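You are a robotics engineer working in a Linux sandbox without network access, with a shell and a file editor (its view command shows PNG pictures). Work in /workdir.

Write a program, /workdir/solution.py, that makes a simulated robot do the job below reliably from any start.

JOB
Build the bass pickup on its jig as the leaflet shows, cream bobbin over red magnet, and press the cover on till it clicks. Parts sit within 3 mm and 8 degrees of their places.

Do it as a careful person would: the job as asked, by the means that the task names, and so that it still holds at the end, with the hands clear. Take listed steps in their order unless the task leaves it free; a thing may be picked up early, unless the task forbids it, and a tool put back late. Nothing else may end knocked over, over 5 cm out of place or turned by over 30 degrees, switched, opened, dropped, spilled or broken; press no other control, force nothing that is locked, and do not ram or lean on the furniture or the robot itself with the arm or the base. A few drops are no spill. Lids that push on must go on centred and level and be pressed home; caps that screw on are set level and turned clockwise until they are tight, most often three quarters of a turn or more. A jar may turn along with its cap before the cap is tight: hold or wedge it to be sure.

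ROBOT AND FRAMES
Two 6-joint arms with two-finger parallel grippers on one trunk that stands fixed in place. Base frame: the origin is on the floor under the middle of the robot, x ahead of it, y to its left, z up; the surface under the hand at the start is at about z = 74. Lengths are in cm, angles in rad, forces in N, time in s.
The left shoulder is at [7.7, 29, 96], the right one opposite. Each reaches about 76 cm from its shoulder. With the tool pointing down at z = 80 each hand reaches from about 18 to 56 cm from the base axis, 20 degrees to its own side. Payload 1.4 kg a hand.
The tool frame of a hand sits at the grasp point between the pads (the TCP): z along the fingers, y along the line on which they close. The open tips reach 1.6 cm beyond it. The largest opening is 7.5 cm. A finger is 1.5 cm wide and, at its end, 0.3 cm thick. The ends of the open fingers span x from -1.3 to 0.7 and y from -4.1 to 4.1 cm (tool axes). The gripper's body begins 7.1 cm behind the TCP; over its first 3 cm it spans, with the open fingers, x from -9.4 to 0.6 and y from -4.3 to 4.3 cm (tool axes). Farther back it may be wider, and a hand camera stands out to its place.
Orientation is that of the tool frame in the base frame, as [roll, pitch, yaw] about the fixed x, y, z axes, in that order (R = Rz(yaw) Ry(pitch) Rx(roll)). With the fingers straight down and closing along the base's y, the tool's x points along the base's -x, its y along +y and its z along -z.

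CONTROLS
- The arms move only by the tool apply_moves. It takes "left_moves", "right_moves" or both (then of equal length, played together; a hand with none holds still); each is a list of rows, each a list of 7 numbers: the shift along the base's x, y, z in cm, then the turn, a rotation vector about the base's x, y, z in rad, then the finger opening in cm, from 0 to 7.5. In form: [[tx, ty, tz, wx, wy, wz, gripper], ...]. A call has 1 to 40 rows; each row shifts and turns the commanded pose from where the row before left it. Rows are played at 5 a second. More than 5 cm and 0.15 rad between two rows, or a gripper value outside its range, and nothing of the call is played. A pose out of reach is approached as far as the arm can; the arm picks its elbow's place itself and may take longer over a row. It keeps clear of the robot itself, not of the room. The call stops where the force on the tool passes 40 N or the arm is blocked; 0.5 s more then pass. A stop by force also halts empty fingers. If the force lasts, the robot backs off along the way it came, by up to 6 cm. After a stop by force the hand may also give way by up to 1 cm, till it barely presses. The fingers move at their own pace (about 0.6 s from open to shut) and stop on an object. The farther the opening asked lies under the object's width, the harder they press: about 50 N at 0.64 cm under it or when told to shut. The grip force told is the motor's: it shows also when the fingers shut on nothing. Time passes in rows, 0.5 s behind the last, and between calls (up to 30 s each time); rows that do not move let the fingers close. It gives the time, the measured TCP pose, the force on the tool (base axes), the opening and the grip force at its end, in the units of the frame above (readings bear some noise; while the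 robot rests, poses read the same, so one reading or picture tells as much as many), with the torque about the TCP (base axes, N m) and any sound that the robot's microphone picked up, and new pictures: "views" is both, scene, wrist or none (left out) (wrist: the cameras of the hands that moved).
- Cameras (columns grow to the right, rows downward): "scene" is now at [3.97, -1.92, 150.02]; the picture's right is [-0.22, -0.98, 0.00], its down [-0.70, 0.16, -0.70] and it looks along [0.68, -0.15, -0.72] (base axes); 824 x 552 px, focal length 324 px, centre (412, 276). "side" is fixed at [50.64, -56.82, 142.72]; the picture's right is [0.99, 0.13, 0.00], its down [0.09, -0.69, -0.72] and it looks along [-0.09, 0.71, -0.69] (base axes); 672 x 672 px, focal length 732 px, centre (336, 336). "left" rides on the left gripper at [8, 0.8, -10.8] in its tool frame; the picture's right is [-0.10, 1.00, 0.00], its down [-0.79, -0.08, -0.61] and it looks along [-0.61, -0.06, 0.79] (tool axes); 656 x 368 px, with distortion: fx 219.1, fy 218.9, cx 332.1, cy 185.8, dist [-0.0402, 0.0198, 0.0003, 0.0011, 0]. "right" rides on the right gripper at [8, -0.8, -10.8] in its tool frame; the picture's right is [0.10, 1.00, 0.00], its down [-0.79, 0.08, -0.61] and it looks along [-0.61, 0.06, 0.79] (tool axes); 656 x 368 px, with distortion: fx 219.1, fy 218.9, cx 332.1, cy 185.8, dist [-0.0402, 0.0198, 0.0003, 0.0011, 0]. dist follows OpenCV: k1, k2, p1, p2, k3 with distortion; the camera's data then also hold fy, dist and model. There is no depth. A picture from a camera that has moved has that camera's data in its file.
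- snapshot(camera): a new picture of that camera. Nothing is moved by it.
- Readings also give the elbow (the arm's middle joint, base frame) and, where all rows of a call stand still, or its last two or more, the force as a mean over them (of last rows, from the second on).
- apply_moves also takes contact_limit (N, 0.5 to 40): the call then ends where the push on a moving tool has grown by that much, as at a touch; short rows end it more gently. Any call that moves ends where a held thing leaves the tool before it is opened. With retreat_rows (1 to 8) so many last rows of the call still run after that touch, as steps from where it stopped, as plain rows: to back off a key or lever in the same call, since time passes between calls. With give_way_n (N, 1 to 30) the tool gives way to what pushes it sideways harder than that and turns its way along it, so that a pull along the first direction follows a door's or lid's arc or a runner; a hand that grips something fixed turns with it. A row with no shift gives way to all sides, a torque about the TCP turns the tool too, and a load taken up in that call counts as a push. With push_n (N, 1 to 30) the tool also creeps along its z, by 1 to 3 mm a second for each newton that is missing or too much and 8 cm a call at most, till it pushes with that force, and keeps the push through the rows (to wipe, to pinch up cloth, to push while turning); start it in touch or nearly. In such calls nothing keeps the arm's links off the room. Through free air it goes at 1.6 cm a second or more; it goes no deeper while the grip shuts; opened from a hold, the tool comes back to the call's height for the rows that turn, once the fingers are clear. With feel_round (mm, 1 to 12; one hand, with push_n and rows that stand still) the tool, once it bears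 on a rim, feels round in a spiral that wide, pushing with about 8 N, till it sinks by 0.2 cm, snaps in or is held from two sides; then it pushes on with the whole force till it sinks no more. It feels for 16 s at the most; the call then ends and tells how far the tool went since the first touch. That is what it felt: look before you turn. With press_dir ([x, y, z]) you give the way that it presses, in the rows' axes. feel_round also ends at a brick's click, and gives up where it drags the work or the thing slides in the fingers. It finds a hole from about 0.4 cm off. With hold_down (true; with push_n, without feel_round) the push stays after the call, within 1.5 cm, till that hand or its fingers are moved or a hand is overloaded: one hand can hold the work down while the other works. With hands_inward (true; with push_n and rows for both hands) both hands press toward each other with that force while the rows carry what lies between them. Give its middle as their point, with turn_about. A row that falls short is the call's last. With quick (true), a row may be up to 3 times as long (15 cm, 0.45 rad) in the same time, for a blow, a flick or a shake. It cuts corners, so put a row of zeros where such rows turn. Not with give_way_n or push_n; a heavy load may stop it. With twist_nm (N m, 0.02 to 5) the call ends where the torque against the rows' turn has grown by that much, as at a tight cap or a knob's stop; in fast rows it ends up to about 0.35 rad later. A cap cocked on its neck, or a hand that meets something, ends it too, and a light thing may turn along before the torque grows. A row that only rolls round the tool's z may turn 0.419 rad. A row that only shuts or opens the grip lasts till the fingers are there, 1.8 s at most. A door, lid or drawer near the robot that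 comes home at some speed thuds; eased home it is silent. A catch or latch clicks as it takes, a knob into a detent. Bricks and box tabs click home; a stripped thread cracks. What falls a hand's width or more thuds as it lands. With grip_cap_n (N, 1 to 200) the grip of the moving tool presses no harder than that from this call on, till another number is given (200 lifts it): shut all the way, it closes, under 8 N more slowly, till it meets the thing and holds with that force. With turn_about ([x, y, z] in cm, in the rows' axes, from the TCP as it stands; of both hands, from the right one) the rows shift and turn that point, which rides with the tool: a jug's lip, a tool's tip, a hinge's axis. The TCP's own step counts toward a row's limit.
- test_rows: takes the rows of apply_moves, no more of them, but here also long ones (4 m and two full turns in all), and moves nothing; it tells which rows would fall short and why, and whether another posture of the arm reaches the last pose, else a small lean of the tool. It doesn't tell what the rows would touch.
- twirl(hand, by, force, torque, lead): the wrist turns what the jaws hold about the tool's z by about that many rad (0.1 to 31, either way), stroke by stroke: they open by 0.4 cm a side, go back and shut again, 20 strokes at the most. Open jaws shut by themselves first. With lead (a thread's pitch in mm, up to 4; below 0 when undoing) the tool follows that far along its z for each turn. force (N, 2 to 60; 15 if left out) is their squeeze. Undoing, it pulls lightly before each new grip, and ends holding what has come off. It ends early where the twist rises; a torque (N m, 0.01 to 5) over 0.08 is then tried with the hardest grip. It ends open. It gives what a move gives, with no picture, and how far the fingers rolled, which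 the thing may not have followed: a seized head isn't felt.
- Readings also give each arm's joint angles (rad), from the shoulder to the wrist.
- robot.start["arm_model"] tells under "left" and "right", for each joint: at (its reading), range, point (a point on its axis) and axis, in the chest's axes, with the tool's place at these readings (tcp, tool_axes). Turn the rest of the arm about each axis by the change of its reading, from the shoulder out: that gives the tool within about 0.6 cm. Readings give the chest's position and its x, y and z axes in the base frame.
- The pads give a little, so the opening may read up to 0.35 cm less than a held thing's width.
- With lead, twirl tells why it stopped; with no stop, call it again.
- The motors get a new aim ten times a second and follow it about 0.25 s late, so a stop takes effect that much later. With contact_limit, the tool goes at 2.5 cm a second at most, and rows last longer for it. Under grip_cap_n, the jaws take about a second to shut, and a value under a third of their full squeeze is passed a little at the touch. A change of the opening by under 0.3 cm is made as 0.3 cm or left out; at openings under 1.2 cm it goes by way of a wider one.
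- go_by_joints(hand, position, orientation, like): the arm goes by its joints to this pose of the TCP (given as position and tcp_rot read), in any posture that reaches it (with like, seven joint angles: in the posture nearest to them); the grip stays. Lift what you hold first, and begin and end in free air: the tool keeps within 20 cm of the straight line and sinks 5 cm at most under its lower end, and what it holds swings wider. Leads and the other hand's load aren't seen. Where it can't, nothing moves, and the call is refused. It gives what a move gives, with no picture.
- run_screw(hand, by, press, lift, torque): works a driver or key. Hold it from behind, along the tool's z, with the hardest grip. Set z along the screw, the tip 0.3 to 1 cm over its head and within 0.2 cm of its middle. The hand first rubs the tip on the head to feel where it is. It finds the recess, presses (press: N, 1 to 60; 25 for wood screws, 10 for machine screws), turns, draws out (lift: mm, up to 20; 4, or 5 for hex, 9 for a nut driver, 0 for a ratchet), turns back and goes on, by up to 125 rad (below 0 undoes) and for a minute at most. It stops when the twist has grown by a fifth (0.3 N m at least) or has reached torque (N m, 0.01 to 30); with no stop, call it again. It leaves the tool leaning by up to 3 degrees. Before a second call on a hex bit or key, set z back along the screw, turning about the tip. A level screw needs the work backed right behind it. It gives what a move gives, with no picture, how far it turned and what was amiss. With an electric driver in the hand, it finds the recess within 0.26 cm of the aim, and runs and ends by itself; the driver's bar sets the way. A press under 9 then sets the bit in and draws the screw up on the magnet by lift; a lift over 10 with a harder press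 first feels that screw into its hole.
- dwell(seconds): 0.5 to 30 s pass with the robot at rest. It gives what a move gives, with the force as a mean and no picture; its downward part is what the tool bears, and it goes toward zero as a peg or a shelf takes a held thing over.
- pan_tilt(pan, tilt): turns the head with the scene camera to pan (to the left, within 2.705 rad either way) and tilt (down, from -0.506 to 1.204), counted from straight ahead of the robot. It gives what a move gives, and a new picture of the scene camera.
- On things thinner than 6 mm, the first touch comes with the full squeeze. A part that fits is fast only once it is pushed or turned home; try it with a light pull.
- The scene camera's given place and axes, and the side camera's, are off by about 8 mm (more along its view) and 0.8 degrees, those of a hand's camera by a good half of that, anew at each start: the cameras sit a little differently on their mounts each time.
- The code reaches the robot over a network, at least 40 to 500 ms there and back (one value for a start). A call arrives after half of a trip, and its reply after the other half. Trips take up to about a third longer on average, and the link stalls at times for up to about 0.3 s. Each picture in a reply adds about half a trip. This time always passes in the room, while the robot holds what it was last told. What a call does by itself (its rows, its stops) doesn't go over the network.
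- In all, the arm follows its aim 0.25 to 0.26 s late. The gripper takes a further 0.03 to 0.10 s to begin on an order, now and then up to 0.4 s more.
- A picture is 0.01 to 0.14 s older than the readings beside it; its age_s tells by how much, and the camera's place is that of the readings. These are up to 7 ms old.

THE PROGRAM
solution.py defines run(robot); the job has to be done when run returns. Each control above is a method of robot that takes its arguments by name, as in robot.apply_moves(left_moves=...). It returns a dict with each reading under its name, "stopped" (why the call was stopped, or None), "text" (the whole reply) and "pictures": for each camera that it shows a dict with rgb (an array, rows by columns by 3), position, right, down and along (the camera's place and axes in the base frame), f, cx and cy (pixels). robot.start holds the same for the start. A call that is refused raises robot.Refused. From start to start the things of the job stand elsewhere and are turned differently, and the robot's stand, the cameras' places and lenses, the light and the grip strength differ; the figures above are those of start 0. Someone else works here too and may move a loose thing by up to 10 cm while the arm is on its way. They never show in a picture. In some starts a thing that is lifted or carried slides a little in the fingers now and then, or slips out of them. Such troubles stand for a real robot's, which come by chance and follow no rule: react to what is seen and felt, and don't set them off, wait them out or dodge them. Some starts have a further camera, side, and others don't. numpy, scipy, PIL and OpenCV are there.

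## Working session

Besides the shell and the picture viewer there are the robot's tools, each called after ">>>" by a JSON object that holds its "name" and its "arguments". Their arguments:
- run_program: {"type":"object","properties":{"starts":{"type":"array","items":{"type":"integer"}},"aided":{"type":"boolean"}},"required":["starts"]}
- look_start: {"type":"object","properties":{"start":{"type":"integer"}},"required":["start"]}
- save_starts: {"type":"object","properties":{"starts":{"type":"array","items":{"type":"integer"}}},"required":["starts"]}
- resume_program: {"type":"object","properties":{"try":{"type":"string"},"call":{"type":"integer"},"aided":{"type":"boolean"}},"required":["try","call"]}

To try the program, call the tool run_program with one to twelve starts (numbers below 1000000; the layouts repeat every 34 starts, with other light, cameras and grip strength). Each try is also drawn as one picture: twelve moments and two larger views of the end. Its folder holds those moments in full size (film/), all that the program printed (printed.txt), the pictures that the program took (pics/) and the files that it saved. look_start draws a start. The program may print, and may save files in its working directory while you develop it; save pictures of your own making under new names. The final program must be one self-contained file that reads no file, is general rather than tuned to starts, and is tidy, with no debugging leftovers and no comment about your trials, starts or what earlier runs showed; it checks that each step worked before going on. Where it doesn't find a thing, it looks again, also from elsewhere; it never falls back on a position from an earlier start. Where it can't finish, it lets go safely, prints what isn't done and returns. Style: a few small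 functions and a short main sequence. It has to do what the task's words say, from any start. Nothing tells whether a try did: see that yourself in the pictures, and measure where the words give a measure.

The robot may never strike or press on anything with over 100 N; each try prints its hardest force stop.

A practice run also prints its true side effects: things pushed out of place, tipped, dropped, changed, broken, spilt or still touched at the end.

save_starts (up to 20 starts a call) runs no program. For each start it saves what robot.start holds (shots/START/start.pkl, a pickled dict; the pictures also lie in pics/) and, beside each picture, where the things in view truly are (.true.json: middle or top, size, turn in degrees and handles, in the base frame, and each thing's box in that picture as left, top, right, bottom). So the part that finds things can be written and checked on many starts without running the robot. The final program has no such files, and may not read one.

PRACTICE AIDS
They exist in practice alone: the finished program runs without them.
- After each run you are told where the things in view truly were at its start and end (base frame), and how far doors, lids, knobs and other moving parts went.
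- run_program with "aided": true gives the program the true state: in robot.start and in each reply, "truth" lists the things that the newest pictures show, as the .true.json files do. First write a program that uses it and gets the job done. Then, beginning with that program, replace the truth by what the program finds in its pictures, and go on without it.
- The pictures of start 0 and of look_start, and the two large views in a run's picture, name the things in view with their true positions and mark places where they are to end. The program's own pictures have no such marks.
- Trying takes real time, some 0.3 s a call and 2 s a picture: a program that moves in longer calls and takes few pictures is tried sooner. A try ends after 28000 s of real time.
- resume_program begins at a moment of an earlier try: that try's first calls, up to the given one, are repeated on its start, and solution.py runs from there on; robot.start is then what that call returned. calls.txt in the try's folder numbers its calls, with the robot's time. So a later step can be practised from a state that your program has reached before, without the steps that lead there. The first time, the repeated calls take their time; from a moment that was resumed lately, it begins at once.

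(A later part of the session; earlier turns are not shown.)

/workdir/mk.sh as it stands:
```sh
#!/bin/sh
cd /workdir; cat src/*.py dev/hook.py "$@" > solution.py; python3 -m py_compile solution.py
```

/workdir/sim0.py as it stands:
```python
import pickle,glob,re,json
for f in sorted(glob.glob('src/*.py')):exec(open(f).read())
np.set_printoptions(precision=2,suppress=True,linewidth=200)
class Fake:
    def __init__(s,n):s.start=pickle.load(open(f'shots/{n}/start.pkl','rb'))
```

```bash
cd /workdir && cat src/e_work.py
```

```text
# ---------------------------------------------------------------- planning

GRIP_DEPTH = dict(plate=0.55, magnet=0.42, bobbin=0.42, pole=0.55, cover=0.4)
# Heights over the seat: where a part is clear of all, where its landing aims, and below which it is in.
LANDING = dict(plate=(1.0, 0.75, 0.7), magnet=(1.35, 0.1, 0.22), bobbin=(0.75, 0.55, 0.58), pole=(1.3, 0.9, 0.9), cover=(2.4, 1.5, 1.4))


def span(part):
    """The opening at which the fingers take the part."""
    return 6.0 if part.kind == "cover" else upright(part)[1][1] + 1.0


def grasps(part, askew=False):
    """Poses of the tool in the part's frame, the best first."""
    roll, size = upright(part)
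    height = size[2] / 2 - GRIP_DEPTH[part.kind]
    if part.kind == "cover":  # too far off to be spanned from the side: the fingertips go into two opposite holes
        return [pose((0, 0, height)) @ attitude(turn + diagonal, lean) @ pose(-CORNER)
                for lean, diagonal, turn in product((38, 43, 33, 48, 28), (-20.6, 20.6), (90, -90))]
    offsets = [0] if part.kind == "pole" else [0, 0.6, -0.6, 1.2, -1.2, 1.8, -1.8] + [2.6, -2.6] * askew
    slants = [(0, 0)] + askew * [(s * a, t * b) for a, b in ((0, 12), (20, 12), (0, 24)) for s in (1, -1)[:1 + bool(a)] for t in (1, -1)]
    options = sorted(product((0, 180), range(-10, 50, 5), offsets, slants),
                     key=lambda o: abs(o[1] - 32) / 12 + abs(o[2]) + abs(o[3][0]) / 6 + abs(o[3][1]) / 4)
    return [roll @ spin(2, turn) @ pose((along, 0, height)) @ spin(0, cant) @ attitude(skew, lean) @ pose(-CORNER)
            for turn, lean, along, (skew, cant) in options]


def spare_places(bench, part):
    """Free places on the table before the jig; a part on its edge is set down aslant, to fall flat."""
    margin = frame_points(part.size[0] + 3, part.size[1] + 5, 0.1)
    spots = [bench.jig.pose @ level(y, x, part.size[2] / 2 - 1, heading(part.offset))
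             for x, y in product((15, 19, 11, 23), (2, -4, -10, 8))]
    free = [T for T in spots if bench.room(apply(raised(T, 0.3), margin), part) > 0.25]
    on_edge = part.kind == "magnet" and (part.holder.opening < 0.85 if part.holder else tilt(part.pose) > 45)
    lies = [pose((0, 0, 0.4)) @ spin(0, roll) for roll in (48, -48, 132, -132)] if on_edge else [np.eye(4)]
    return [T @ spin(2, turn) @ lie for T in free[:3] for turn in (0, 180) for lie in lies]


def plan(bench, part):
    """A hand and a grasp that bring the part to its seat or, failing that, to a spare place."""
    ways = [(part.seats(), False)] * bool(tilt(part.pose) < 45) + [(spare_places(bench, part), part.kind == "magnet")]
    fingers = finger_points(span(part))
    for goals, askew in ways:
        for grasp, hand in product(grasps(part, askew), bench.hands):
            tool = part.pose @ grasp
            if (bench.room(np.maximum(apply(tool, fingers), (-99, -99, TABLE + 0.2)), part) > 0.1 and bench.admits(hand, tool, part, 0.8)
                    and any(bench.admits(hand, T @ grasp, part, 1.0, EASY) for T in goals)):
                return hand, grasp
    raise Mishap("no grasp reaches it")


# ---------------------------------------------------------------- handling

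FRESH = doubt(0.08, 0.05, 0.08, 1.0, 0.6, 1.0)  # how a part may sit in the fingers: just taken, held, or slid
SNUG = doubt(0.02, 0.02, 0.02, 0.3, 0.3, 0.3)
SLID = doubt(0.35, 0.04, 0.35, 0.7, 4.0, 0.7)


def misfit(part):
    """How far the part is from its seat: sideways, the height of its highest corner, and its turn."""
    T = part.holder.pose @ part.pose if part.holder else part.pose
    seat = max(part.seats(), key=lambda S: S[:3, 0] @ T[:3, 0])
    moved = apply(T, part.hull) - apply(seat, part.hull)
    return gap(seat, T)[:2], moved[:, 2].max(), tilt(T) if part.kind == "pole" else np.degrees(norm(gap(seat, T)[3:]))


def is_seated(part):
    aside, height, turn = misfit(part)
    return norm(aside) < 0.26 and abs(height) < 0.2 and turn < 5


def check_grip(bench, hand, part, cov=SNUG):
    """Measure how the part sits between the fingers."""
    if hand.opening < part.size[1:].min() * 0.5:
        raise Mishap("it is not in the hand")
    usual, before, sights = part.match, part.pose, [bench.sight(hand, part)]
    measure(part, sights, (before, cov, 0), (before, SLID, 0.12))
    if part.match < 0.7 * usual:
        steps = RNG.multivariate_normal(np.zeros(6), np.diag([0.6, 0, 0.6, 0, 0.2, 0]) ** 2, 14)
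        measure(part, sights, (part.pose, cov, 0), *[(nudge(before, step), SLID, 0.15) for step in steps])


def pick(bench, part):
    hand, grasp = plan(bench, part)
    bench.call(hand)
    bench.travel(hand, raised(part.pose @ grasp, 3.5), grip=span(part), look=True)
    if not bench.look(hand, part, doubt(0.2, 0.2, 0.08, 0.4, 0.4, 1.5)):
        raise Mishap("it is not where it was seen")
    hand.ease(raised(part.pose @ grasp, GRIP_DEPTH[part.kind] + 0.8), 0.4)
    if not bench.look(hand, part, doubt(0.12, 0.12, 0.06, 0.3, 0.3, 1)):
        raise Mishap("it is not where it was seen")
    hand.ease(part.pose @ grasp, 0.11, lift=0.8)
    part.pose, part.holder = inv(hand.pose) @ part.pose, hand
    part.pose[1, 3] = 0
    hand.hold(4, grip=0)
    hand.rise(2.2, look=True)
    check_grip(bench, hand, part, FRESH)
    return hand


def release(hand, part, by):
    """Take the strain off the arm, open the fingers by so much and draw them up."""
    part.pose, part.holder = hand.pose @ part.pose, None
    hand.play([hand.q + hand.sag] * 2)
    hand.hold(2, grip=hand.opening + by)
    hand.rise(2.5)


def put_aside(bench, hand, part):
    tools = [T @ inv(part.pose) for T in spare_places(bench, part)]
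    tool = next((T for T in sorted(tools, key=lambda T: -round(tilt(T) / 10)) if bench.admits(hand, T, part)), None)
    if tool is None:
        raise Mishap("there is no place to set it down")
    bench.travel(hand, raised(tool, 2.5))
    hand.settle(raised(tool, 0.2), force=1.5)
    release(hand, part, 1.0)


def insert(bench, hand, part):
    """Land the part on its place again and again, till it slips in. False if it never does."""
    sides = [k for k, T in enumerate(part.seats()) if bench.admits(hand, T @ inv(part.pose), part)]
    if not sides:
        return False

    def aim(height, stray=(0, 0)):
        return pose((*stray, height)) @ part.seats()[sides[0]] @ inv(part.pose)

    clear, low, home = LANDING[part.kind]
    bench.travel(hand, aim(clear + 1.5), look=True)
    check_grip(bench, hand, part)
    lead = np.zeros(2)
    for attempt in range(12):
        stray = RNG.normal(0, 0.012 * attempt, 2)
        hand.ease(aim(clear + 0.5, stray + lead), 0.2)
        if attempt % 3 == 0:
            check_grip(bench, hand, part)
        hand.settle(aim(low, stray + lead), force=2, lift=clear + 0.5 - low, look=True)
        bench.orient(hand)
        aside, height, _ = misfit(part)
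        if norm(aside) < 0.25 and height < home:
            return True
        if part.base is not bench.jig:
            bench.look(hand, part.base, doubt(0.02, 0.02, 0, 0, 0, 0.2))
        lead = np.clip(lead - 0.4 * (aside - stray), -0.2, 0.2)
    hand.rise(2)
    return False


def press(bench, hand, part, force):
    """Push on the part's middle with the shut fingertips."""
    tools = (raised(part.pose @ grasp, GRIP_DEPTH[part.kind]) for grasp in grasps(part))
    tool = next((T for T in tools if bench.admits(hand, T, part, margin=EASY)), None)
    if tool is None:
        raise Mishap("it can't be reached to be pressed")
    bench.travel(hand, raised(tool, 2.5), grip=0)
    hand.ease(raised(tool, 0.9), 0.25)
    hand.settle(tool, force=force)
    hand.play([hand.q + hand.sag] * 2)
    hand.rise(2.5)


def inspect(bench, hand, part):
    """Measure the part where it has been let go."""
    if part.kind != "pole":
        return bench.spot(part)
    seat, cov = part.seats()[0], doubt(0.06, 0.06, 0.2, 1, 1, 0)
    if not measure(part, [bench.sight(hand, part)], (seat, cov, 0), (raised(seat, 0.5), cov, 0.05), (raised(seat, 1), cov, 0.05)):
        raise Mishap("it is not in its hole")


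def fasten(part):
    """From now on the part is a landmark."""
    seat = part.seats()[0]
    yaw = heading(seat) + (heading(part.pose) - heading(seat) + 90) % 180 - 90
    part.pose, part.fixed = level(*part.pose[:2, 3], seat[2, 3], yaw), True


def recover(bench, part):
    """Get clear after a mishap, set down what is still held, and look over the bench again."""
    for hand in bench.hands:
        if hand.pose[2, 3] < TABLE + 8:
            hand.rise(3)
        if part.holder is hand and hand.opening > 0.3:
            put_aside(bench, hand, part)
    part.holder = None
    bench.find_parts(bench.overview())


def install(bench, part):
    """Bring the part to its seat, in as many tries as it takes."""
    trouble = False
    for _ in range(7):
        try:
            if trouble:
                recover(bench, part)
            if part.kind != "pole":
                bench.spot(part)
            trouble = False
            if not is_seated(part):
                hand = pick(bench, part)
                if not insert(bench, hand, part):
                    put_aside(bench, hand, part)
                    continue
                release(hand, part, 0.65 if part.kind == "pole" else 0.9)
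                inspect(bench, hand, part)
                if not is_seated(part) and norm(misfit(part)[0]) < 0.26:
                    press(bench, hand, part, 20 if part.kind == "cover" else 5)
                    inspect(bench, hand, part)
            if is_seated(part):
                fasten(part)
                return True
        except Mishap as mishap:
            print(f"{part.name}: {mishap}")
            trouble = True
    return False


def run(robot):
    bench = Bench(robot)
    view = bench.overview()
    bench.find_fixtures(view)
    bench.find_parts(view)
    for hand in bench.hands[::-1]:
        bench.calibrate(hand)
        if hand.side == "right":
            bench.measure_tray(hand)
    for part in bench.parts:
        if not install(bench, part):
            break
    bench.park(*bench.hands)
```

```bash
cd /workdir && ./mk.sh && cat ov.py t19.py ev.py | head -120; ls runs | tail -8
```

```text
# ov.py zoom crop cols run:start call... : overlay of logged looks (negative call: no overlay)
import sys,os
exec(open('sim0.py').read())
from PIL import Image
def fits(d):
    L=[];f=open(d+'/fits.pkl','rb')
    try:
        while 1:L.append(pickle.load(f))
    except EOFError:pass
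    for s in L:s['dir']=d
    return L
def pic(s,side=None,k=None):
    p=sorted(glob.glob(f"{s['dir']}/pics/*_{side or s['side']}.png"))[k or s['pic']]
    j=json.load(open(p[:-3]+'json'));j['rgb']=np.array(Image.open(p).convert('RGB'));return View(j)
B0=Fake(0)
def rebuild(s,when='after'):
    b=Bench(B0);x=s[when];H=b.hands[s['side']=='right']
    H.bias=x['bias'];H.q=x['q'];H.bias_cov=x.get('bias_cov',H.bias_cov*0+np.diag(np.r_[BACKLASH,.03,.03,.03])**2);H.predict()
    H.eye=x['eye'];H.opening=x['opening'];H.view=pic(s)
    for t,(n,k,p,h,st) in zip(b.things,x['things']):t.pose,t.fixed=p,st;t.holder=h and b.hands[h=='right']
    return b,H,b.things[s['thing']]
def draw(b,H,th,z=1,crop=None,gain=1):
    v=H.view;im=cv2.resize(np.clip(v.image*gain,0,255).astype(np.uint8)[...,::-1],None,fx=z,fy=z,interpolation=cv2.INTER_CUBIC)
    for t in th:
        P,uv,_,ok=trace(v,visible(t,H.sees(t)@t.pose,b.hulls(H,t)),H.sees(t)@t.pose)
        for u in uv[ok]:cv2.circle(im,tuple(np.round(((u+.5)*z-.5)*16).astype(int)),12,(0,255,0) if t is not th[-1] else (255,0,255),-1,cv2.LINE_AA,4)
    if crop:x0,y0,x1,y1=[int(c*z) for c in crop];im=im[y0:y1,x0:x1]
    return im.copy()
def sheet(ims,cols,out='m0.png'):
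    while len(ims)%cols:ims.append(0*ims[0])
    cv2.imwrite(out,np.vstack([np.hstack(ims[i:i+cols]) for i in range(0,len(ims),cols)]))
if __name__=='__main__':
    z=float(sys.argv[1]);crop=None if sys.argv[2]=='-' else list(map(int,sys.argv[2].split(',')));ims=[]
    for a in sys.argv[4:]:
        if not a.lstrip('-').isdigit():d='runs/'+a.replace(':','_start');L=fits(d);continue
        S=[x for x in L if x['call']==abs(int(a))];b,H,t=rebuild(S[-1]);t=b.things[max(x['thing'] for x in S)]
        im=draw(b,H,[x for x in b.things if x.fixed and x is not t]+[t] if int(a)>0 else [],z,crop);cv2.putText(im,a,(3,14),0,.5,(0,255,0),1);ims.append(im)
    sheet(ims,int(sys.argv[3]))
exec(open('ev.py').read())
d='runs/'+sys.argv[1].replace(':','_start');L=fits(d);T=truths(d);lo,hi=int(sys.argv[2]),int(sys.argv[3])
last={}
for s in L:
    if lo<=s['call']<=hi and s['thing']>2:last[s['call'],s['thing']]=s
for (c,k),s in last.items():
    x=s['after'];b=Bench(B0);H=b.hands[s['side']=='right'];H.bias=x['bias'];H.q=x['q'];H.predict()
    n,kind,p,h,fx=x['things'][k]
    if fx or c not in T:continue
    P=level(53.5,-1,75,90)@inv(x['things'][0][2])@(H.pose@p if h else p)
    tr=[t for t in T[c] if t['name']==NM.get(n,'pole piece')]
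    if not tr:continue
    t=min(tr,key=lambda t:norm(t['centre']-P[:3,3]))
    print(c,n+'*'*bool(h),'true',t['centre'],'t',t['tilt'],t['foot_top_z'],'err',P[:3,3]-t['centre'],'est tilt %.1f'%tilt(P),'yaw err %.0f'%((heading(P)-t['yaw']+90)%180-90))
exec(open('ov.py').read().split("if __name__")[0])
NM=dict(plate='brass base plate',red='red bar magnet',blue='blue bar magnet',cream='cream bobbin',black='black bobbin',cover='bass pickup cover')
def truths(d):
    f=open(d+'/truth.pkl','rb');L={}
    try:
        while 1:c,t=pickle.load(f);L[c]=t
    except EOFError:pass
    return L
def tobench(b):return b.jig.pose@inv(level(53.5,-1,75,90))
def truepose(b,tr,t):
    x=[x for x in tr if x['name']==NM[t.name]]
    if not x:return None,None
    return tobench(b)@level(*x[0]['centre'],x[0]['yaw']),x[0]['tilt']
012_start25
012_start31
013_start0
013_start14
013_start31
014_start18
014_start5
014_start8
```

>>> {"name": "run_program", "arguments": {"starts": [8,18,5], "aided": true}}

```text
start 8: the program ran to its end; ended at 960 s after 392 calls; force stops 1, the hardest at 40 N; side effects: none; picture: runs/015_start8/film.png
truly, at the start (base frame, cm): brass base plate middle [44.0, 14.2, 76.0], turned -90.0 degrees; red bar magnet middle [50.9, 14.2, 75.2], turned -90.0 degrees; cream bobbin middle [39.4, 1.7, 74.6], turned -83.0 degrees; blue bar magnet middle [55.1, 14.2, 75.2], turned -90.0 degrees; black bobbin middle [44.2, -8.2, 74.6], turned -96.0 degrees; pole piece middle [48.6, -14.1, 75.5], turned -90.0 degrees; pole piece middle [48.6, -17.9, 75.5], turned -90.0 degrees; pole piece middle [52.2, -14.1, 75.5], turned -90.0 degrees; pole piece middle [52.2, -17.9, 75.5], turned -90.0 degrees; pole piece middle [55.8, -14.1, 75.5], turned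 -90.0 degrees; pole piece middle [55.8, -17.9, 75.5], turned -90.0 degrees; pole piece middle [59.4, -14.1, 75.5], turned -90.0 degrees; pole piece middle [59.4, -17.9, 75.5], turned -90.0 degrees; bass pickup cover middle [61.1, 15.3, 75.0], turned -69.0 degrees; thumb nut middle [42.1, 27.9, 89.7], turned -90.0 degrees; rectifier valve middle [42.1, 32.0, 82.6], turned -90.0 degrees
truly, at the end (base frame, cm): brass base plate middle [53.5, -1.0, 76.8], turned -90.0 degrees; red bar magnet middle [52.4, -1.1, 76.5], turned 90.0 degrees; cream bobbin middle [52.3, -1.0, 77.4], turned -90.0 degrees; blue bar magnet middle [54.6, -1.1, 76.5], turned -90.0 degrees; black bobbin middle [54.5, -1.0, 77.4], turned -90.0 degrees; pole piece middle [54.6, 0.0, 77.7], turned -91.0 degrees; pole piece middle [54.6, 1.9, 77.7], turned -90.0 degrees; pole piece middle [54.5, -4.0, 77.7], turned -90.0 degrees; pole piece middle [54.5, -2.0, 77.7], turned -90.0 degrees; pole piece middle [52.3, 0.0, 77.7], turned -90.0 degrees; pole piece middle [52.4, 1.9, 77.7], turned -90.0 degrees; pole piece middle [52.3, -4.0, 77.7], turned -90.0 degrees; pole piece middle [52.3, -2.0, 77.7], turned -90.0 degrees; bass pickup cover middle [53.5, -1.0, 77.4], turned -90.0 degrees; thumb nut middle [42.1, 27.9, 89.7], turned -90.0 degrees; valve cage middle [42.1, 38.0, 86.0], turned -90.0 degrees
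truly, parts that move: amplifier tone knob turns from -135 (shut) to 135 (open) degrees: -135 at the start, -135 to -135 on the way, -135 at the end
blue: it is not where it was seen
cover: stopped in row 1 (left hand): the force on the tool passed its limit at 40 N (the readings are from after the stop); the commanded pose is now the measured one

start 18: the program ran to its end; ended at 321 s after 114 calls; force stops 0; side effects: none; picture: runs/015_start18/film.png
truly, at the start (base frame, cm): brass base plate middle [44.0, 14.2, 76.0], turned -90.0 degrees; red bar magnet middle [50.2, 14.3, 75.2], turned -93.0 degrees; cream bobbin middle [38.4, 2.0, 74.6], turned -58.0 degrees; blue bar magnet middle [56.8, 15.8, 74.3], turned -90.0 degrees; black bobbin middle [41.0, -8.3, 74.6], turned -89.0 degrees; pole piece middle [48.6, -14.1, 75.5], turned -90.0 degrees; pole piece middle [48.6, -17.9, 75.5], turned -99.0 degrees; pole piece middle [52.2, -14.1, 75.5], turned -90.0 degrees; pole piece middle [52.2, -17.9, 75.5], turned -90.0 degrees; pole piece middle [55.8, -14.1, 75.5], turned -90.0 degrees; pole piece middle [55.8, -17.9, 75.5], turned -90.0 degrees; pole piece middle [59.4, -14.1, 75.5], turned -90.0 degrees; pole piece middle [59.4, -17.9, 75.5], turned -90.0 degrees; bass pickup cover middle [63.2, 12.6, 75.0], turned -76.0 degrees; thumb nut middle [42.1, 27.9, 89.7], turned -90.0 degrees; flannel middle [35.5, -53.4, 76.0], its own corners [[31.9, -41.4, 74.2], [35.3, -52.5, 74.1], [46.6, -61.9, 75.8], [30.9, -51.9, 74.2]], 24% lying open
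truly, at the end (base frame, cm): brass base plate middle [53.5, -1.0, 76.8], turned -90.0 degrees; red bar magnet middle [52.0, -1.0, 76.7], turned 89.0 degrees; cream bobbin middle [38.4, 2.0, 74.6], turned -58.0 degrees; blue bar magnet middle [56.8, 15.8, 74.3], turned -90.0 degrees; black bobbin middle [41.0, -8.3, 74.6], turned -89.0 degrees; pole piece middle [48.6, -14.1, 75.5], turned -90.0 degrees; pole piece middle [48.6, -17.9, 75.5], turned -99.0 degrees; pole piece middle [52.2, -14.1, 75.5], turned -90.0 degrees; pole piece middle [52.2, -17.9, 75.5], turned -90.0 degrees; pole piece middle [55.8, -14.1, 75.5], turned -90.0 degrees; pole piece middle [55.8, -17.9, 75.5], turned -90.0 degrees; pole piece middle [59.4, -14.1, 75.5], turned -90.0 degrees; pole piece middle [59.4, -17.9, 75.5], turned -90.0 degrees; bass pickup cover middle [63.2, 12.6, 75.0], turned -76.0 degrees; thumb nut middle [42.1, 27.9, 89.7], turned -90.0 degrees; valve cage middle [42.1, 38.0, 86.0], turned -90.0 degrees
truly, parts that move: amplifier tone knob turns from -135 (shut) to 135 (open) degrees: -135 at the start, -135 to -135 on the way, -135 at the end
red: no grasp reaches it
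red: no grasp reaches it
red: no grasp reaches it
red: no grasp reaches it
red: no grasp reaches it
red: no grasp reaches it

start 5: the program ran to its end; ended at 505 s after 182 calls; force stops 3, the hardest at 40 N; side effects: none; picture: runs/015_start5/film.png
truly, at the start (base frame, cm): brass base plate middle [44.0, 14.2, 76.0], turned -90.0 degrees; red bar magnet middle [50.9, 14.2, 75.2], turned -90.0 degrees; cream bobbin middle [41.0, 0.1, 74.6], turned -99.0 degrees; blue bar magnet middle [55.3, 14.5, 75.2], turned -88.0 degrees; black bobbin middle [40.8, -10.3, 74.6], turned -88.0 degrees; pole piece middle [48.6, -14.1, 75.5], turned -90.0 degrees; pole piece middle [48.6, -17.9, 75.5], turned -90.0 degrees; pole piece middle [52.2, -14.1, 75.5], turned -90.0 degrees; pole piece middle [52.2, -17.9, 75.5], turned -90.0 degrees; pole piece middle [55.8, -14.1, 75.5], turned -90.0 degrees; pole piece middle [55.8, -17.9, 75.5], turned -96.0 degrees; pole piece middle [59.4, -14.1, 75.5], turned -90.0 degrees; pole piece middle [59.4, -17.9, 75.5], turned -90.0 degrees; bass pickup cover middle [61.9, 7.3, 75.0], turned -74.0 degrees; thumb nut middle [42.1, 27.9, 89.7], turned -90.0 degrees; rectifier valve middle [42.1, 32.0, 82.6], turned -90.0 degrees
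truly, at the end (base frame, cm): brass base plate middle [53.5, -1.0, 76.8], turned -90.0 degrees; red bar magnet middle [52.4, -1.0, 76.5], turned 91.0 degrees; cream bobbin middle [41.0, 0.1, 74.6], turned -99.0 degrees; blue bar magnet middle [54.7, -1.0, 76.6], turned -88.0 degrees; black bobbin middle [40.8, -10.3, 74.6], turned -88.0 degrees; pole piece middle [48.6, -14.1, 75.5], turned -90.0 degrees; pole piece middle [48.6, -17.9, 75.5], turned -90.0 degrees; pole piece middle [52.2, -14.1, 75.5], turned -90.0 degrees; pole piece middle [52.2, -17.9, 75.5], turned -90.0 degrees; pole piece middle [55.8, -14.1, 75.5], turned -90.0 degrees; pole piece middle [55.8, -17.9, 75.5], turned -96.0 degrees; pole piece middle [59.4, -14.1, 75.5], turned -90.0 degrees; pole piece middle [59.4, -17.9, 75.5], turned -90.0 degrees; bass pickup cover middle [61.9, 7.3, 75.0], turned -74.0 degrees; thumb nut middle [42.1, 27.9, 89.7], turned -90.0 degrees; valve cage middle [42.1, 38.0, 86.0], turned -90.0 degrees
truly, parts that move: amplifier tone knob turns from -135 (shut) to 135 (open) degrees: -135 at the start, -135 to -135 on the way, -135 at the end
red: stopped in row 8 (left hand): the force on the tool passed its limit at 40 N (the readings are from after the stop); the commanded pose is now the measured one
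red: stopped in row 7 (left hand): the force on the tool passed its limit at 40 N (the readings are from after the stop); the commanded pose is now the measured one
red: stopped in row 7 (left hand): the arm was blocked; the commanded pose is now the measured one
red: stopped in row 7 (left hand): the force on the tool passed its limit at 40 N (the readings are from after the stop); the commanded pose is now the measured one
blue: no grasp reaches it
blue: no grasp reaches it
blue: no grasp reaches it
blue: no grasp reaches it
blue: no grasp reaches it
blue: no grasp reaches it
```

```bash
cd /workdir && grep -v '^  File\|^    \|cal ' runs/015_start8/trace.txt | cut -c1-200
```

```text
[8 24s]   r tray 0.81#0 [0.88/165 dh 0.08] d 0.49/0.0 at[ 54.49 -15.6   74.57] 0 0
[15 46s]   l plate 0.68#3(0.68) [0.84/136 dh 0.12] d 0.09/0.3 at[44.49 14.61 75.34] 90 0
[15 46s]   l plate 0.67#0  d 0.00/0.3 at[44.49 14.61 75.34] 90 0
[15 46s] plan plate right tilt 35 yaw 90 at [ 0.    0.   -0.43] q [ 45.  67.  53.  34.  66. -37.]
[18 57s]   r plate 0.46#0 [0.00/0 0.00/0 dh 0.00] d 0.60/1.3 at[44.09 14.84 75.73] 90 1
[20 61s]   r plate 0.58#0 [0.89/18 0.91/18 dh 0.00] d 0.14/0.6 at[44.23 14.89 75.72] 90 1
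[23 67s]   r plate* 0.57#0 [0.18/16 0.74/18 dh 0.00] d 0.11/0.2 
[23 67s] pick plate open 4.9 corner [-0.02 -0.01 -0.53]
[24 70s]   r plate* 0.59#0 [0.82/121 dh 0.17] d 0.01/0.1 
[28 80s]   r plate* 0.58#0 [0.82/124 dh 0.08] d 0.01/0.1 
[29 84s]   LAND [0.73/141 dh 0.06] [ 0.04 -0.02  0.41  0.14  0.02  0.15] h 0.42 F0.9
[32 88s]   release [0.03 0.06 0.34] [0.19 0.16 0.38] [0.73 0.36 3.75] sag [ -1.  -3. -23.   5.  -9.   1.]
[34 93s]   r plate 0.65#2(0.00) [0.84/203 dh 0.20] d 0.56/0.6 OFF[ 0.02 -0.02  0.04  0.42  0.35  0.24]
[34 93s]   r plate 0.65#0  d 0.02/0.5 OFF[ 0.01 -0.02  0.06  0.07  0.07  0.04]
[34 93s] install plate True
[40 107s]   l red 0.70#0 [0.75/324 dh 0.09] d 0.73/1.5 at[51.4  14.58 75.18] 90 1
[40 107s]   l red 0.70#0  d 0.02/1.4 at[51.39 14.59 75.19] 90 0
[40 107s] plan red left tilt 30 yaw 90 at [ 0.    0.   -0.12] q [ 24.  72.  39.  84. 116. 114.]
[41 115s]   l red 0.78#0 [0.86/29 dh 0.27] d 0.06/0.1 at[51.37 14.65 75.22] 90 0
[43 118s]   l red 0.77#0 [0.83/33 dh 0.04] d 0.04/0.1 at[51.41 14.64 75.24] 90 0
[49 134s]   l red* 0.65#0 [0.81/31 dh 0.10] d 0.20/1.6 
[49 134s] pick red open 1.07 corner [ 0.   -0.03 -0.64]
[50 141s]   l red* 0.63#0 [0.15/323 0.36/323 dh 0.00] d 0.03/0.4 
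[53 148s]   l red* 0.64#1(0.49) [0.70/294 dh 0.32] d 0.15/1.3 
[54 152s]   LAND [0.71/285 dh 0.19] [-0.04 -0.1   0.35 -0.69  0.   -0.  ] h 0.39 F5.5
[57 162s]   LAND [0.71/290 dh 0.05] [ 0.1  -0.04  0.36 -0.45  0.09 -0.13] h 0.39 F5.5
[61 175s]   LAND [0.68/288 dh 0.04] [ 0.02 -0.07  0.36 -0.68  0.22 -0.22] h 0.41 F4.9
[63 179s]   l red* 0.51#0 [0.69/303 dh 0.10] d 0.02/0.1 
[64 183s]   LAND [0.69/286 dh 0.07] [ 0.17  0.03  0.34 -0.36 -0.2  -0.05] h 0.37 F4.1
[66 189s]   LAND [0.68/284 dh 0.05] [-0.08  0.03  0.37 -0.28 -0.04 -0.  ] h 0.39 F5.1
[68 196s]   LAND [0.71/285 dh 0.01] [-0.07  0.02  0.36 -0.31 -0.23 -0.  ] h 0.38 F5.1
[70 200s]   l red* 0.53#0 [0.72/311 dh 0.09] d 0.00/0.1 
[71 204s]   LAND [0.71/286 dh 0.06] [ 0.04 -0.06  0.36 -0.65 -0.07 -0.06] h 0.40 F5.2
[73 211s]   LAND [0.72/305 dh 0.10] [ 0.13 -0.34  1.25 -2.24  0.01 -0.17] h 1.39 F6.0
[75 218s]   LAND [0.71/307 dh 0.11] [-0.03 -0.26  1.26 -1.44 -0.2  -0.38] h 1.35 F6.7
[78 225s]   l red* 0.54#0 [0.73/306 dh 0.23] d 0.01/0.4 
[79 228s]   LAND [0.71/283 dh 0.09] [-0.05  0.11  0.35 -0.35 -0.22  0.03] h 0.38 F5.0
[81 235s]   LAND [0.71/284 dh 0.04] [-0.06  0.16  0.36 -0.45  0.17 -0.07] h 0.39 F4.6
[83 242s]   LAND [0.70/285 dh 0.07] [-0.19  0.06  0.35 -0.56  0.37 -0.21] h 0.39 F4.8
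[89 255s]   release [ 0.23 -0.52  0.59] [ 0.3  -0.43  0.56] [ 0.69 -0.81  3.51] sag [ -0.   9. -31.  15.   0.  -3.]
[89 255s] put_aside red None
[95 269s]   r red 0.84#0 [0.77/268 dh 0.13] d 0.25/2.0 at[ 39.64 -11.04  74.3 ] -90 2
[95 269s]   r red 0.84#0  d 0.00/2.0 at[ 39.64 -11.04  74.29] -90 0
[95 269s] plan red right tilt 30 yaw 90 at [ 0.    0.   -0.12] q [ 23.  34. 115.  18.  63. -62.]
[96 274s]   r red 0.77#0 [0.71/353 dh 0.30] d 0.13/0.1 at[ 39.61 -10.93  74.24] -90 0
[98 277s]   r red 0.73#0 [0.68/343 dh 0.10] d 0.05/0.2 at[ 39.61 -10.89  74.21] -90 0
[101 284s]   r red* 0.78#0 [0.69/350 dh 0.07] d 0.08/1.0 
[101 284s] pick red open 1.07 corner [-0.08  0.02 -0.15]
[102 288s]   r red* 0.83#0 [0.75/271 dh 0.37] d 0.01/0.1 
[104 291s]   r red* 0.79#0 [0.72/280 dh 0.28] d 0.01/0.1 
[105 295s]   LAND [0.73/264 dh 0.08] [ 0.19 -0.07  0.15  0.1  -0.24 -0.06] h 0.16 F2.5
[108 299s]   release [0.09 0.07 0.36] [0.12 0.08 0.37] [0.4  0.21 3.31] sag [ -2.  -3. -13.   4.  -4.  -1.]
[112 307s]   r red 0.72#6(0.00) [0.80/337 dh 0.11] d 0.11/6.1 OFF[-0.11 -0.05  0.17 -3.64  3.84 -2.9 ]
[117 321s] press red None
[121 328s]   r red 0.72#6(0.00) [0.79/332 dh 0.14] d 0.23/6.1 OFF[-0.14 -0.07  0.21 -3.95  3.23 -3.18]
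[125 335s]   r red 0.74#6(0.00) [0.79/333 dh 0.27] d 0.16/3.9 OFF[-0.09 -0.09  0.15 -1.95  2.88 -1.65]
[125 335s]   r red 0.71#0  d 0.08/3.7 OFF[-0.04 -0.1   0.09 -0.05  0.01 -0.24]
[125 335s] install red True
[131 351s]   l blue 0.83#4(0.82) [0.76/384 dh 0.05] d 0.73/0.8 at[55.61 14.59 75.18] 90 1
[131 351s]   l blue 0.81#0  d 0.01/0.7 at[55.61 14.6  75.18] 90 0
[131 351s] plan blue left tilt 30 yaw -90 at [ 0.    0.   -0.12] q [ 12.  65.  53.  57.  60. -79.]
[132 358s]   l blue 0.71#0 [0.77/186 dh 0.19] d 0.01/0.2 at[55.62 14.61 75.18] 90 0
[134 362s]   l blue 0.74#0 [0.69/132 dh 0.05] d 0.03/0.3 at[55.59 14.61 75.21] 90 0
[137 368s]   l blue* 0.54#0 [0.70/98 dh 0.09] d 0.00/0.2 
[137 368s] pick blue open 1.07 corner [-0.01 -0.   -0.13]
[142 381s]   release [ 0.07 -0.19  0.33] [ 0.12 -0.17  0.34] [ 0.38 -0.4   3.22] sag [ -2.   3. -21.  12.  -5.   1.]
[142 381s] put_aside blue None
[148 395s]   r blue 0.91#0 [0.76/258 dh 0.19] d 0.13/1.9 at[ 39.25 -10.41  74.32] 88 1
[148 395s]   r blue 0.90#0  d 0.00/1.5 at[ 39.25 -10.41  74.32] 88 0
[148 395s] plan blue right tilt 40 yaw 88 at [ 0.    0.   -0.12] q [ 19.  33. 121.  10.  53. -61.]
[149 399s]   r blue 0.00#0 [0.69/314 dh 0.36] d 0.00/0.0 at[ 39.25 -10.41  74.32] 88 0
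[149 399s] pick MISHAP it is not where it was seen
[149 399s] PRINT blue: it is not where it was seen
[157 418s]   r rest 0.00#0 [0.74/340 dh 0.21] d 0.00/0.0 at[53.52 14.55 74.15] 90 0
[157 418s]   r blue 0.90#0  d 0.29/1.4 at[35.91 -1.79 74.34] 88 1
[157 418s]   r blue 0.89#0  d 0.00/1.2 at[35.91 -1.79 74.34] 88 0
[157 418s] plan blue right tilt 40 yaw 88 at [ 0.    0.   -0.12] q [ 34.  33. 122.  -2.  59. -43.]
[158 422s]   r blue 0.86#0 [0.69/223 dh 0.27] d 0.07/0.1 at[35.92 -1.75 74.28] 88 0
[160 426s]   r blue 0.85#0 [0.67/178 dh 0.11] d 0.05/0.3 at[35.89 -1.71 74.31] 87 0
[164 436s]   r blue* 0.83#0 [0.66/216 dh 0.07] d 0.04/0.4 
[164 436s] pick blue open 1.07 corner [ 0.02 -0.02 -0.17]
[165 440s]   r blue* 0.78#0 [0.78/267 dh 0.19] d 0.01/0.0 
[167 443s]   r blue* 0.79#0 [0.75/262 dh 0.05] d 0.00/0.1 
[168 447s]   LAND [0.70/262 dh 0.06] [ 0.04 -0.05  0.05  0.4  -0.18  0.14] h 0.08 F3.1
[171 451s]   release [-0.01  0.02  0.14] [-0.02  0.03  0.14] [0.16 0.05 3.02] sag [ -2.   1. -18.   9.  -8.  -6.]
[175 459s]   r blue 0.82#6(0.00) [0.80/341 dh 0.19] d 0.36/7.0 OFF[-0.21 -0.14  0.3  -4.17  4.01 -3.79]
[180 473s] press blue None
[184 481s]   r blue 0.82#6(0.00) [0.78/323 dh 0.16] d 0.15/5.1 OFF[-0.14 -0.15  0.23 -2.98  3.   -2.71]
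[184 481s]   r blue 0.79#0  d 0.14/4.8 OFF[-0.05 -0.16  0.13 -0.09  0.01 -0.27]
[184 481s] install blue True
[186 484s]   r cream 0.93#0 [0.77/248 dh 0.20] d 0.14/2.1 at[39.84  2.09 74.68] 97 1
[186 484s]   r cream 0.92#0  d 0.04/1.4 at[39.82  2.08 74.71] 97 0
[186 484s] plan cream right tilt 30 yaw 97 at [0.   0.   0.18] q [ 39.  44.  94.  25.  65. -52.]
[187 488s]   r cream 0.93#0 [0.69/166 dh 0.21] d 0.09/0.1 at[39.89  2.05 74.66] 97 0
[189 492s]   r cream 0.92#0 [0.67/164 dh 0.09] d 0.04/0.1 at[39.92  2.04 74.63] 97 0
[192 498s]   r cream* 0.83#0 [0.69/166 dh 0.11] d 0.07/0.3 
[192 498s] pick cream open 1.97 corner [ 0.04 -0.02  0.21]
[193 502s]   r cream* 0.78#0 [0.80/234 dh 0.31] d 0.00/0.0 
[197 511s]   r cream* 0.80#0 [0.79/246 dh 0.03] d 0.00/0.1 
[198 515s]   LAND [0.78/244 dh 0.06] [ 0.13  0.08  0.82  0.32 -0.3   0.  ] h 0.84 F6.6
[201 525s]   LAND [0.76/235 dh 0.04] [-0.05 -0.12  0.06 -0.18  0.29  0.13] h 0.08 F1.8
[204 529s]   release [0.1  0.03 0.26] [0.19 0.09 0.47] [0.42 0.21 3.44] sag [  0.   6. -32.  17.  -5.  -2.]
[206 534s]   r cream 0.88#3(0.00) [0.74/332 dh 0.19] d 0.11/1.7 OFF[-0.08 -0.11  0.16 -1.01 -1.12 -0.63]
[206 534s]   r cream 0.87#0  d 0.11/1.6 OFF[-0.03 -0.06  0.08 -0.07 -0.05  0.02]
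[206 534s] install cream True
[208 537s]   r black 0.60#0 [0.74/441 dh 0.25] d 0.14/1.9 at[44.68 -7.79 74.66] 83 2
[208 537s]   r black 0.61#0  d 0.05/1.8 at[44.69 -7.78 74.62] 84 0
[208 537s] plan black right tilt 40 yaw 84 at [0.   0.   0.18] q [ 20.  40. 107.  13.  55. -54.]
[209 541s]   r black 0.72#0 [0.73/363 dh 0.09] d 0.10/0.2 at[44.73 -7.71 74.56] 83 0
[211 545s]   r black 0.71#0 [0.70/289 dh 0.11] d 0.05/0.1 at[44.73 -7.65 74.57] 84 0
[216 557s]   r black* 0.68#0 [0.71/366 dh 0.08] d 0.07/0.2 
[216 557s] pick black open 1.97 corner [-0.01 -0.01  0.22]
[217 561s]   r black* 0.68#0 [0.74/296 dh 0.38] d 0.00/0.0 
[219 565s]   r black* 0.67#0 [0.71/297 dh 0.29] d 0.00/0.0 
[220 568s]   LAND [0.66/296 dh 0.05] [ 0.04 -0.    0.32  0.33  0.35  0.01] h 0.36 F2.1
[223 573s]   release [-0.01  0.07  0.1 ] [0.12 0.08 0.2 ] [0.47 0.24 3.15] sag [  1.   6. -31.  17.  -9.  -5.]
[225 577s]   r black 0.72#3(0.00) [0.77/387 dh 0.26] d 0.27/3.8 OFF[-0.12 -0.18  0.2  -1.34 -3.49 -0.69]
[225 577s]   r black 0.68#0  d 0.15/3.8 OFF[-0.06 -0.11  0.09 -0.08 -0.07  0.33]
[225 577s] install black True
[225 577s] plan pole right tilt 30 yaw 25 at [0.   0.   0.35] q [ 15.  35. 110.   5.  85.  -6.]
[226 581s]   r pole 0.50#0 [0.73/488 dh 0.35] d 0.05/0.1 at[ 49.07 -17.55  75.51] 25 0
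[228 585s]   r pole 0.53#0 [0.69/479 dh 0.08] d 0.05/0.1 at[ 49.03 -17.51  75.51] 25 0
[231 591s]   r pole* 0.55#0 [0.72/488 dh 0.10] d 0.10/0.1 
[231 591s] pick pole open 0.78 corner [0.   0.02 0.23]
[232 595s]   r pole* 0.55#0 [0.71/421 dh 0.32] d 0.02/0.1 
[234 599s]   r pole* 0.55#0 [0.71/410 dh 0.18] d 0.01/0.0 
[235 602s]   LAND [0.75/404 dh 0.04] [-0.05 -0.03  0.31 -0.02 -0.02  0.24] h 0.31 F0.1
[238 606s]   release [0.01 0.12 0.15] [0.02 0.12 0.15] [0.2  0.25 3.08] sag [  0.   1. -22.  12.  -2.  -5.]
[239 607s]   r pole 0.52#0 [0.76/413 dh 0.16] d 0.36/0.4 OFF[-0.   -0.02 -0.04  0.28 -0.21  0.  ]
[239 607s] install pole True
[239 607s] plan pole right tilt 30 yaw 25 at [0.   0.   0.35] q [ 20.  37. 107.   6.  88.  -1.]
[240 611s]   r pole 0.55#0 [0.74/491 dh 0.30] d 0.07/0.1 at[ 49.05 -13.75  75.52] 25 0
[242 614s]   r pole 0.45#0 [0.69/456 dh 0.11] d 0.03/0.1 at[ 49.02 -13.77  75.52] 25 0
[245 621s]   r pole* 0.38#0 [0.73/490 dh 0.09] d 0.12/0.3 
[245 621s] pick pole open 0.78 corner [-0.09  0.    0.25]
[246 624s]   r pole* 0.58#0 [0.76/446 dh 0.30] d 0.01/0.1 
[249 631s]   r pole* 0.50#0 [0.74/429 dh 0.22] d 0.02/0.0 
[250 635s]   LAND [0.71/423 dh 0.08] [ 0.19  0.26  1.29  0.45 -0.49  0.36] h 1.30 F4.6
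[252 642s]   LAND [0.73/423 dh 0.01] [-0.14 -0.08  0.27  0.14  0.37  0.09] h 0.28 F0.4
[255 646s]   release [0.02 0.16 0.28] [0.06 0.12 0.26] [0.21 0.28 3.03] sag [ -1.  11. -39.  24.  -7.  -5.]
[256 646s]   r pole 0.61#0 [0.73/429 dh 0.22] d 0.36/0.6 OFF[-0.   -0.01 -0.05  0.24 -0.26  0.  ]
[256 646s] install pole True
[256 646s] plan pole right tilt 30 yaw 25 at [0.   0.   0.35] q [14. 41. 99. 10. 85. -7.]
[257 650s]   r pole 0.46#0 [0.71/504 dh 0.37] d 0.06/0.1 at[ 52.66 -17.55  75.5 ] 25 0
[259 654s]   r pole 0.54#0 [0.72/502 dh 0.10] d 0.06/0.1 at[ 52.62 -17.51  75.51] 25 0
[262 660s]   r pole* 0.47#0 [0.71/502 dh 0.07] d 0.06/0.3 
[262 660s] pick pole open 0.78 corner [-0.07  0.01  0.33]
[263 664s]   r pole* 0.55#0 [0.71/472 dh 0.35] d 0.02/0.0 
[265 668s]   r pole* 0.55#0 [0.72/461 dh 0.16] d 0.01/0.0 
[266 671s]   LAND [0.71/457 dh 0.09] [ 0.22  0.22  1.26  0.4  -0.65  0.13] h 1.27 F3.9
[268 678s]   LAND [0.71/453 dh 0.03] [-0.09 -0.05  0.28 -0.11 -0.    0.15] h 0.28 F0.6
[271 682s]   release [0.03 0.06 0.12] [0.03 0.06 0.13] [0.3  0.29 3.11] sag [ -1.  10. -37.  19.  -4.  -1.]
[272 683s]   r pole 0.49#0 [0.69/465 dh 0.21] d 0.38/0.5 OFF[-0.01 -0.01 -0.09  0.34 -0.18 -0.  ]
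[272 683s] install pole True
[272 683s] plan pole right tilt 30 yaw 25 at [0.   0.   0.35] q [19. 43. 96. 11. 87. -3.]
[273 686s]   r pole 0.44#0 [0.70/518 dh 0.27] d 0.08/0.1 at[ 52.63 -13.75  75.51] 25 0
[275 690s]   r pole 0.49#0 [0.70/509 dh 0.08] d 0.02/0.1 at[ 52.62 -13.76  75.52] 25 0
[279 699s]   r pole* 0.39#0 [0.71/515 dh 0.12] d 0.13/0.4 
[279 699s] pick pole open 0.78 corner [-0.16 -0.04  0.26]
[280 702s]   r pole* 0.50#0 [0.69/501 dh 0.16] d 0.01/0.0 
[282 706s]   r pole* 0.50#0 [0.70/475 dh 0.16] d 0.00/0.0 
[283 710s]   LAND [0.71/464 dh 0.05] [ 0.16  0.21  1.27  0.42 -0.36  0.25] h 1.28 F4.2
[285 717s]   LAND [0.70/461 dh 0.01] [-0.11 -0.08  0.44 -0.    0.18  0.09] h 0.44 F0.8
[288 721s]   release [0.02 0.06 0.07] [0.05 0.02 0.08] [0.33 0.14 3.02] sag [ -3.   8. -33.  18.  -5.  -3.]
[289 722s]   r pole 0.55#0 [0.69/488 dh 0.15] d 0.55/0.5 OFF[-0.01 -0.01 -0.1   0.22 -0.24  0.  ]
[289 722s] install pole True
[289 722s] plan pole right tilt 30 yaw 25 at [0.   0.   0.35] q [13. 48. 87. 16. 84. -8.]
[290 724s]   r pole 0.53#0 [0.69/522 dh 0.21] d 0.04/0.1 at[ 56.25 -17.51  75.5 ] 25 0
[292 728s]   r pole 0.54#0 [0.68/525 dh 0.12] d 0.02/0.1 at[ 56.23 -17.5   75.5 ] 25 0
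[295 735s]   r pole* 0.44#0 [0.70/519 dh 0.14] d 0.09/0.3 
[295 735s] pick pole open 0.78 corner [-0.13 -0.    0.2 ]
[296 738s]   r pole* 0.57#0 [0.70/466 dh 0.28] d 0.01/0.0 
[299 745s]   r pole* 0.53#0 [0.69/460 dh 0.09] d 0.00/0.0 
[300 749s]   LAND [0.66/450 dh 0.08] [ 0.24  0.16  1.23  0.54 -0.41 -0.18] h 1.24 F2.5
[302 756s]   LAND [0.67/438 dh 0.03] [-0.14 -0.08  0.43 -0.03  0.14  0.21] h 0.43 F-0.2
[305 760s]   release [0.04 0.13 0.2 ] [0.04 0.15 0.21] [0.31 0.32 3.22] sag [ -2.   6. -36.  19.  -6.  -5.]
[306 761s]   r pole 0.53#0 [0.69/449 dh 0.19] d 0.44/0.3 OFF[ 0.    0.    0.02 -0.2   0.33  0.  ]
[306 761s] install pole True
[306 761s] plan pole right tilt 30 yaw 25 at [0.   0.   0.35] q [17. 49. 84. 17. 86. -4.]
[307 764s]   r pole 0.54#0 [0.67/518 dh 0.36] d 0.05/0.1 at[ 56.26 -13.74  75.51] 25 0
[309 768s]   r pole 0.54#0 [0.70/517 dh 0.07] d 0.04/0.1 at[ 56.22 -13.74  75.51] 25 0
[312 774s]   r pole* 0.42#0 [0.68/507 dh 0.16] d 0.08/0.2 
[312 774s] pick pole open 0.78 corner [-0.04 -0.01  0.35]
[313 778s]   r pole* 0.61#0 [0.69/487 dh 0.13] d 0.01/0.0 
[315 781s]   r pole* 0.59#0 [0.70/461 dh 0.12] d 0.00/0.0 
[316 785s]   LAND [0.70/451 dh 0.09] [ 0.08  0.15  1.27  0.53 -0.34  0.03] h 1.28 F4.2
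[318 792s]   LAND [0.68/452 dh 0.05] [ 0.2   0.13  1.26  0.44 -0.62  0.03] h 1.27 F3.2
[320 799s]   LAND [0.66/433 dh 0.02] [-0.18 -0.1   0.2  -0.08  0.5  -0.  ] h 0.21 F0.1
[323 803s]   release [0.09 0.1  0.22] [0.28 0.22 0.45] [0.49 0.43 3.28] sag [ -5.  11. -42.  27. -11.  -6.]
[324 804s]   r pole 0.53#0 [0.69/471 dh 0.19] d 0.27/0.2 OFF[ 0.    0.    0.04 -0.15  0.34  0.  ]
[324 804s] install pole True
[324 804s] plan pole right tilt 30 yaw 25 at [0.   0.   0.35] q [12. 55. 74. 22. 84. -9.]
[325 807s]   r pole 0.50#0 [0.65/535 dh 0.35] d 0.06/0.1 at[ 59.86 -17.55  75.5 ] 25 0
[327 811s]   r pole 0.47#0 [0.62/514 dh 0.08] d 0.03/0.0 at[ 59.87 -17.52  75.51] 25 0
[330 818s]   r pole* 0.57#1(0.36) [0.65/534 dh 0.13] d 0.37/1.8 
[330 818s] pick pole open 0.78 corner [-0.33 -0.02  0.18]
[331 821s]   r pole* 0.55#0 [0.67/507 dh 0.17] d 0.00/0.0 
[333 825s]   r pole* 0.53#0 [0.69/480 dh 0.15] d 0.01/0.0 
[334 828s]   LAND [0.64/451 dh 0.06] [-0.01  0.02  0.41  0.15  0.41  0.04] h 0.42 F0.8
[337 833s]   release [0.02 0.13 0.11] [0.02 0.16 0.13] [0.28 0.36 2.99] sag [ -5.  10. -37.  26. -11.  -5.]
[338 834s]   r pole 0.56#0 [0.65/503 dh 0.22] d 0.48/0.8 OFF[-0.02  0.01 -0.06  0.08 -0.37 -0.  ]
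[338 834s] install pole True
[338 834s] plan pole right tilt 30 yaw 25 at [0.   0.   0.35] q [16. 57. 70. 24. 86. -5.]
[339 836s]   r pole 0.49#0 [0.59/549 dh 0.25] d 0.08/0.1 at[ 59.86 -13.77  75.51] 25 0
[341 840s]   r pole 0.48#0 [0.60/528 dh 0.07] d 0.02/0.0 at[ 59.84 -13.78  75.52] 25 0
[345 850s]   r pole* 0.55#0 [0.62/545 dh 0.16] d 0.16/0.3 
[345 850s] pick pole open 0.78 corner [-0.09 -0.    0.21]
[346 853s]   r pole* 0.50#0 [0.66/519 dh 0.10] d 0.01/0.0 
[348 857s]   r pole* 0.52#0 [0.64/491 dh 0.17] d 0.00/0.0 
[349 861s]   LAND [0.65/476 dh 0.07] [ 0.36  0.2   1.26  0.33 -0.7  -0.16] h 1.27 F4.4
[351 868s]   LAND [0.63/459 dh 0.05] [-0.17 -0.1   0.16 -0.01  0.33  0.39] h 0.17 F-0.1
[354 872s]   release [0.04 0.07 0.09] [0.03 0.14 0.09] [0.33 0.32 2.98] sag [ -5.   7. -30.  17. -13.  -7.]
[355 873s]   r pole 0.57#0 [0.64/511 dh 0.17] d 0.28/0.4 OFF[-0.    0.01 -0.04 -0.16  0.3   0.  ]
[355 873s] install pole True
[359 884s]   l cover 0.69#0 [0.59/604 dh 0.33] d 0.82/0.7 at[61.64 15.71 75.01] 110 0
[359 884s]   l cover 0.69#0  d 0.02/0.2 at[61.63 15.71 75.03] 110 0
[359 884s] plan cover left tilt 38 yaw -0 at [0.   0.   0.65] q [17. 56. 75. 14. 99. 10.]
[360 887s]   l cover 0.76#0 [0.62/116 dh 0.15] d 0.04/0.3 at[61.61 15.68 75.04] 110 0
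[362 891s]   l cover 0.74#0 [0.62/104 dh 0.31] d 0.03/0.1 at[61.6  15.69 75.07] 110 0
[364 895s]   ! apply_moves stopped in row 1 (left hand): the force on the tool passed its limit at 40 N (the readings are from after the stop); the commanded pose is now the measured one stopped in ro
[364 895s] pick MISHAP stopped in row 1 (left hand): the force on the tool passed its limit at 40 N (the readings are from after the stop); the commanded pose is now the measured one
[364 895s] PRINT cover: stopped in row 1 (left hand): the force on the tool passed its limit at 40 N (the readings are from after the stop); the commanded pose is now the measured one
[370 909s]   release [ 0.03 -0.03  0.06] [ 0.05 -0.03  0.07] [ 0.44 -0.4   2.96] sag [  0.   1. -15.   8.  -2.  -3.]
[370 909s] put_aside cover None
[375 922s]   l cover 0.69#1(0.70) [0.71/405 dh 0.24] d 0.52/1.5 at[39.19  1.51 75.08] 88 0
[375 922s]   l cover 0.69#0  d 0.01/0.3 at[39.19  1.51 75.07] 88 0
[375 922s] plan cover left tilt 38 yaw -22 at [0.   0.   0.65] q [ 44.  33. 119.  -6. 102.  14.]
[376 925s]   l cover 0.77#0 [0.55/428 dh 0.13] d 0.11/0.2 at[39.27  1.5  74.99] 88 0
[378 929s]   l cover 0.79#0 [0.56/348 dh 0.15] d 0.06/0.2 at[39.32  1.52 75.01] 88 0
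[381 936s]   l cover* 0.78#0 [0.55/334 dh 0.06] d 0.18/1.0 
[381 936s] pick cover open 5.02 corner [-0.03 -0.05  0.84]
[382 939s]   l cover* 0.82#0 [0.57/549 dh 0.15] d 0.00/0.1 
[384 943s]   l cover* 0.77#0 [0.65/336 dh 0.01] d 0.01/0.1 
[385 947s]   LAND [0.69/261 dh 0.07] [-0.07  0.04  1.03  0.09  0.35 -0.35] h 1.05 F0.9
[388 951s]   release [-0.04 -0.19  0.24] [ 0.04 -0.12  0.22] [ 0.25 -0.38  3.17] sag [ -0.  -0. -15.   8.  -6.  -4.]
[390 954s]   l cover 0.61#3(0.73) [0.73/280 dh 0.05] d 1.03/1.0 OFF[ 0.08 -0.11  0.03 -0.65  0.26 -0.58]
[390 954s]   l cover 0.53#0  d 0.03/0.8 OFF[ 0.06 -0.09  0.05 -0.06  0.06 -0.1 ]
[390 954s] install cover True
[392 960s] END cpu 37 pics {'left': 42, 'right': 119, 'scene': 3}
```

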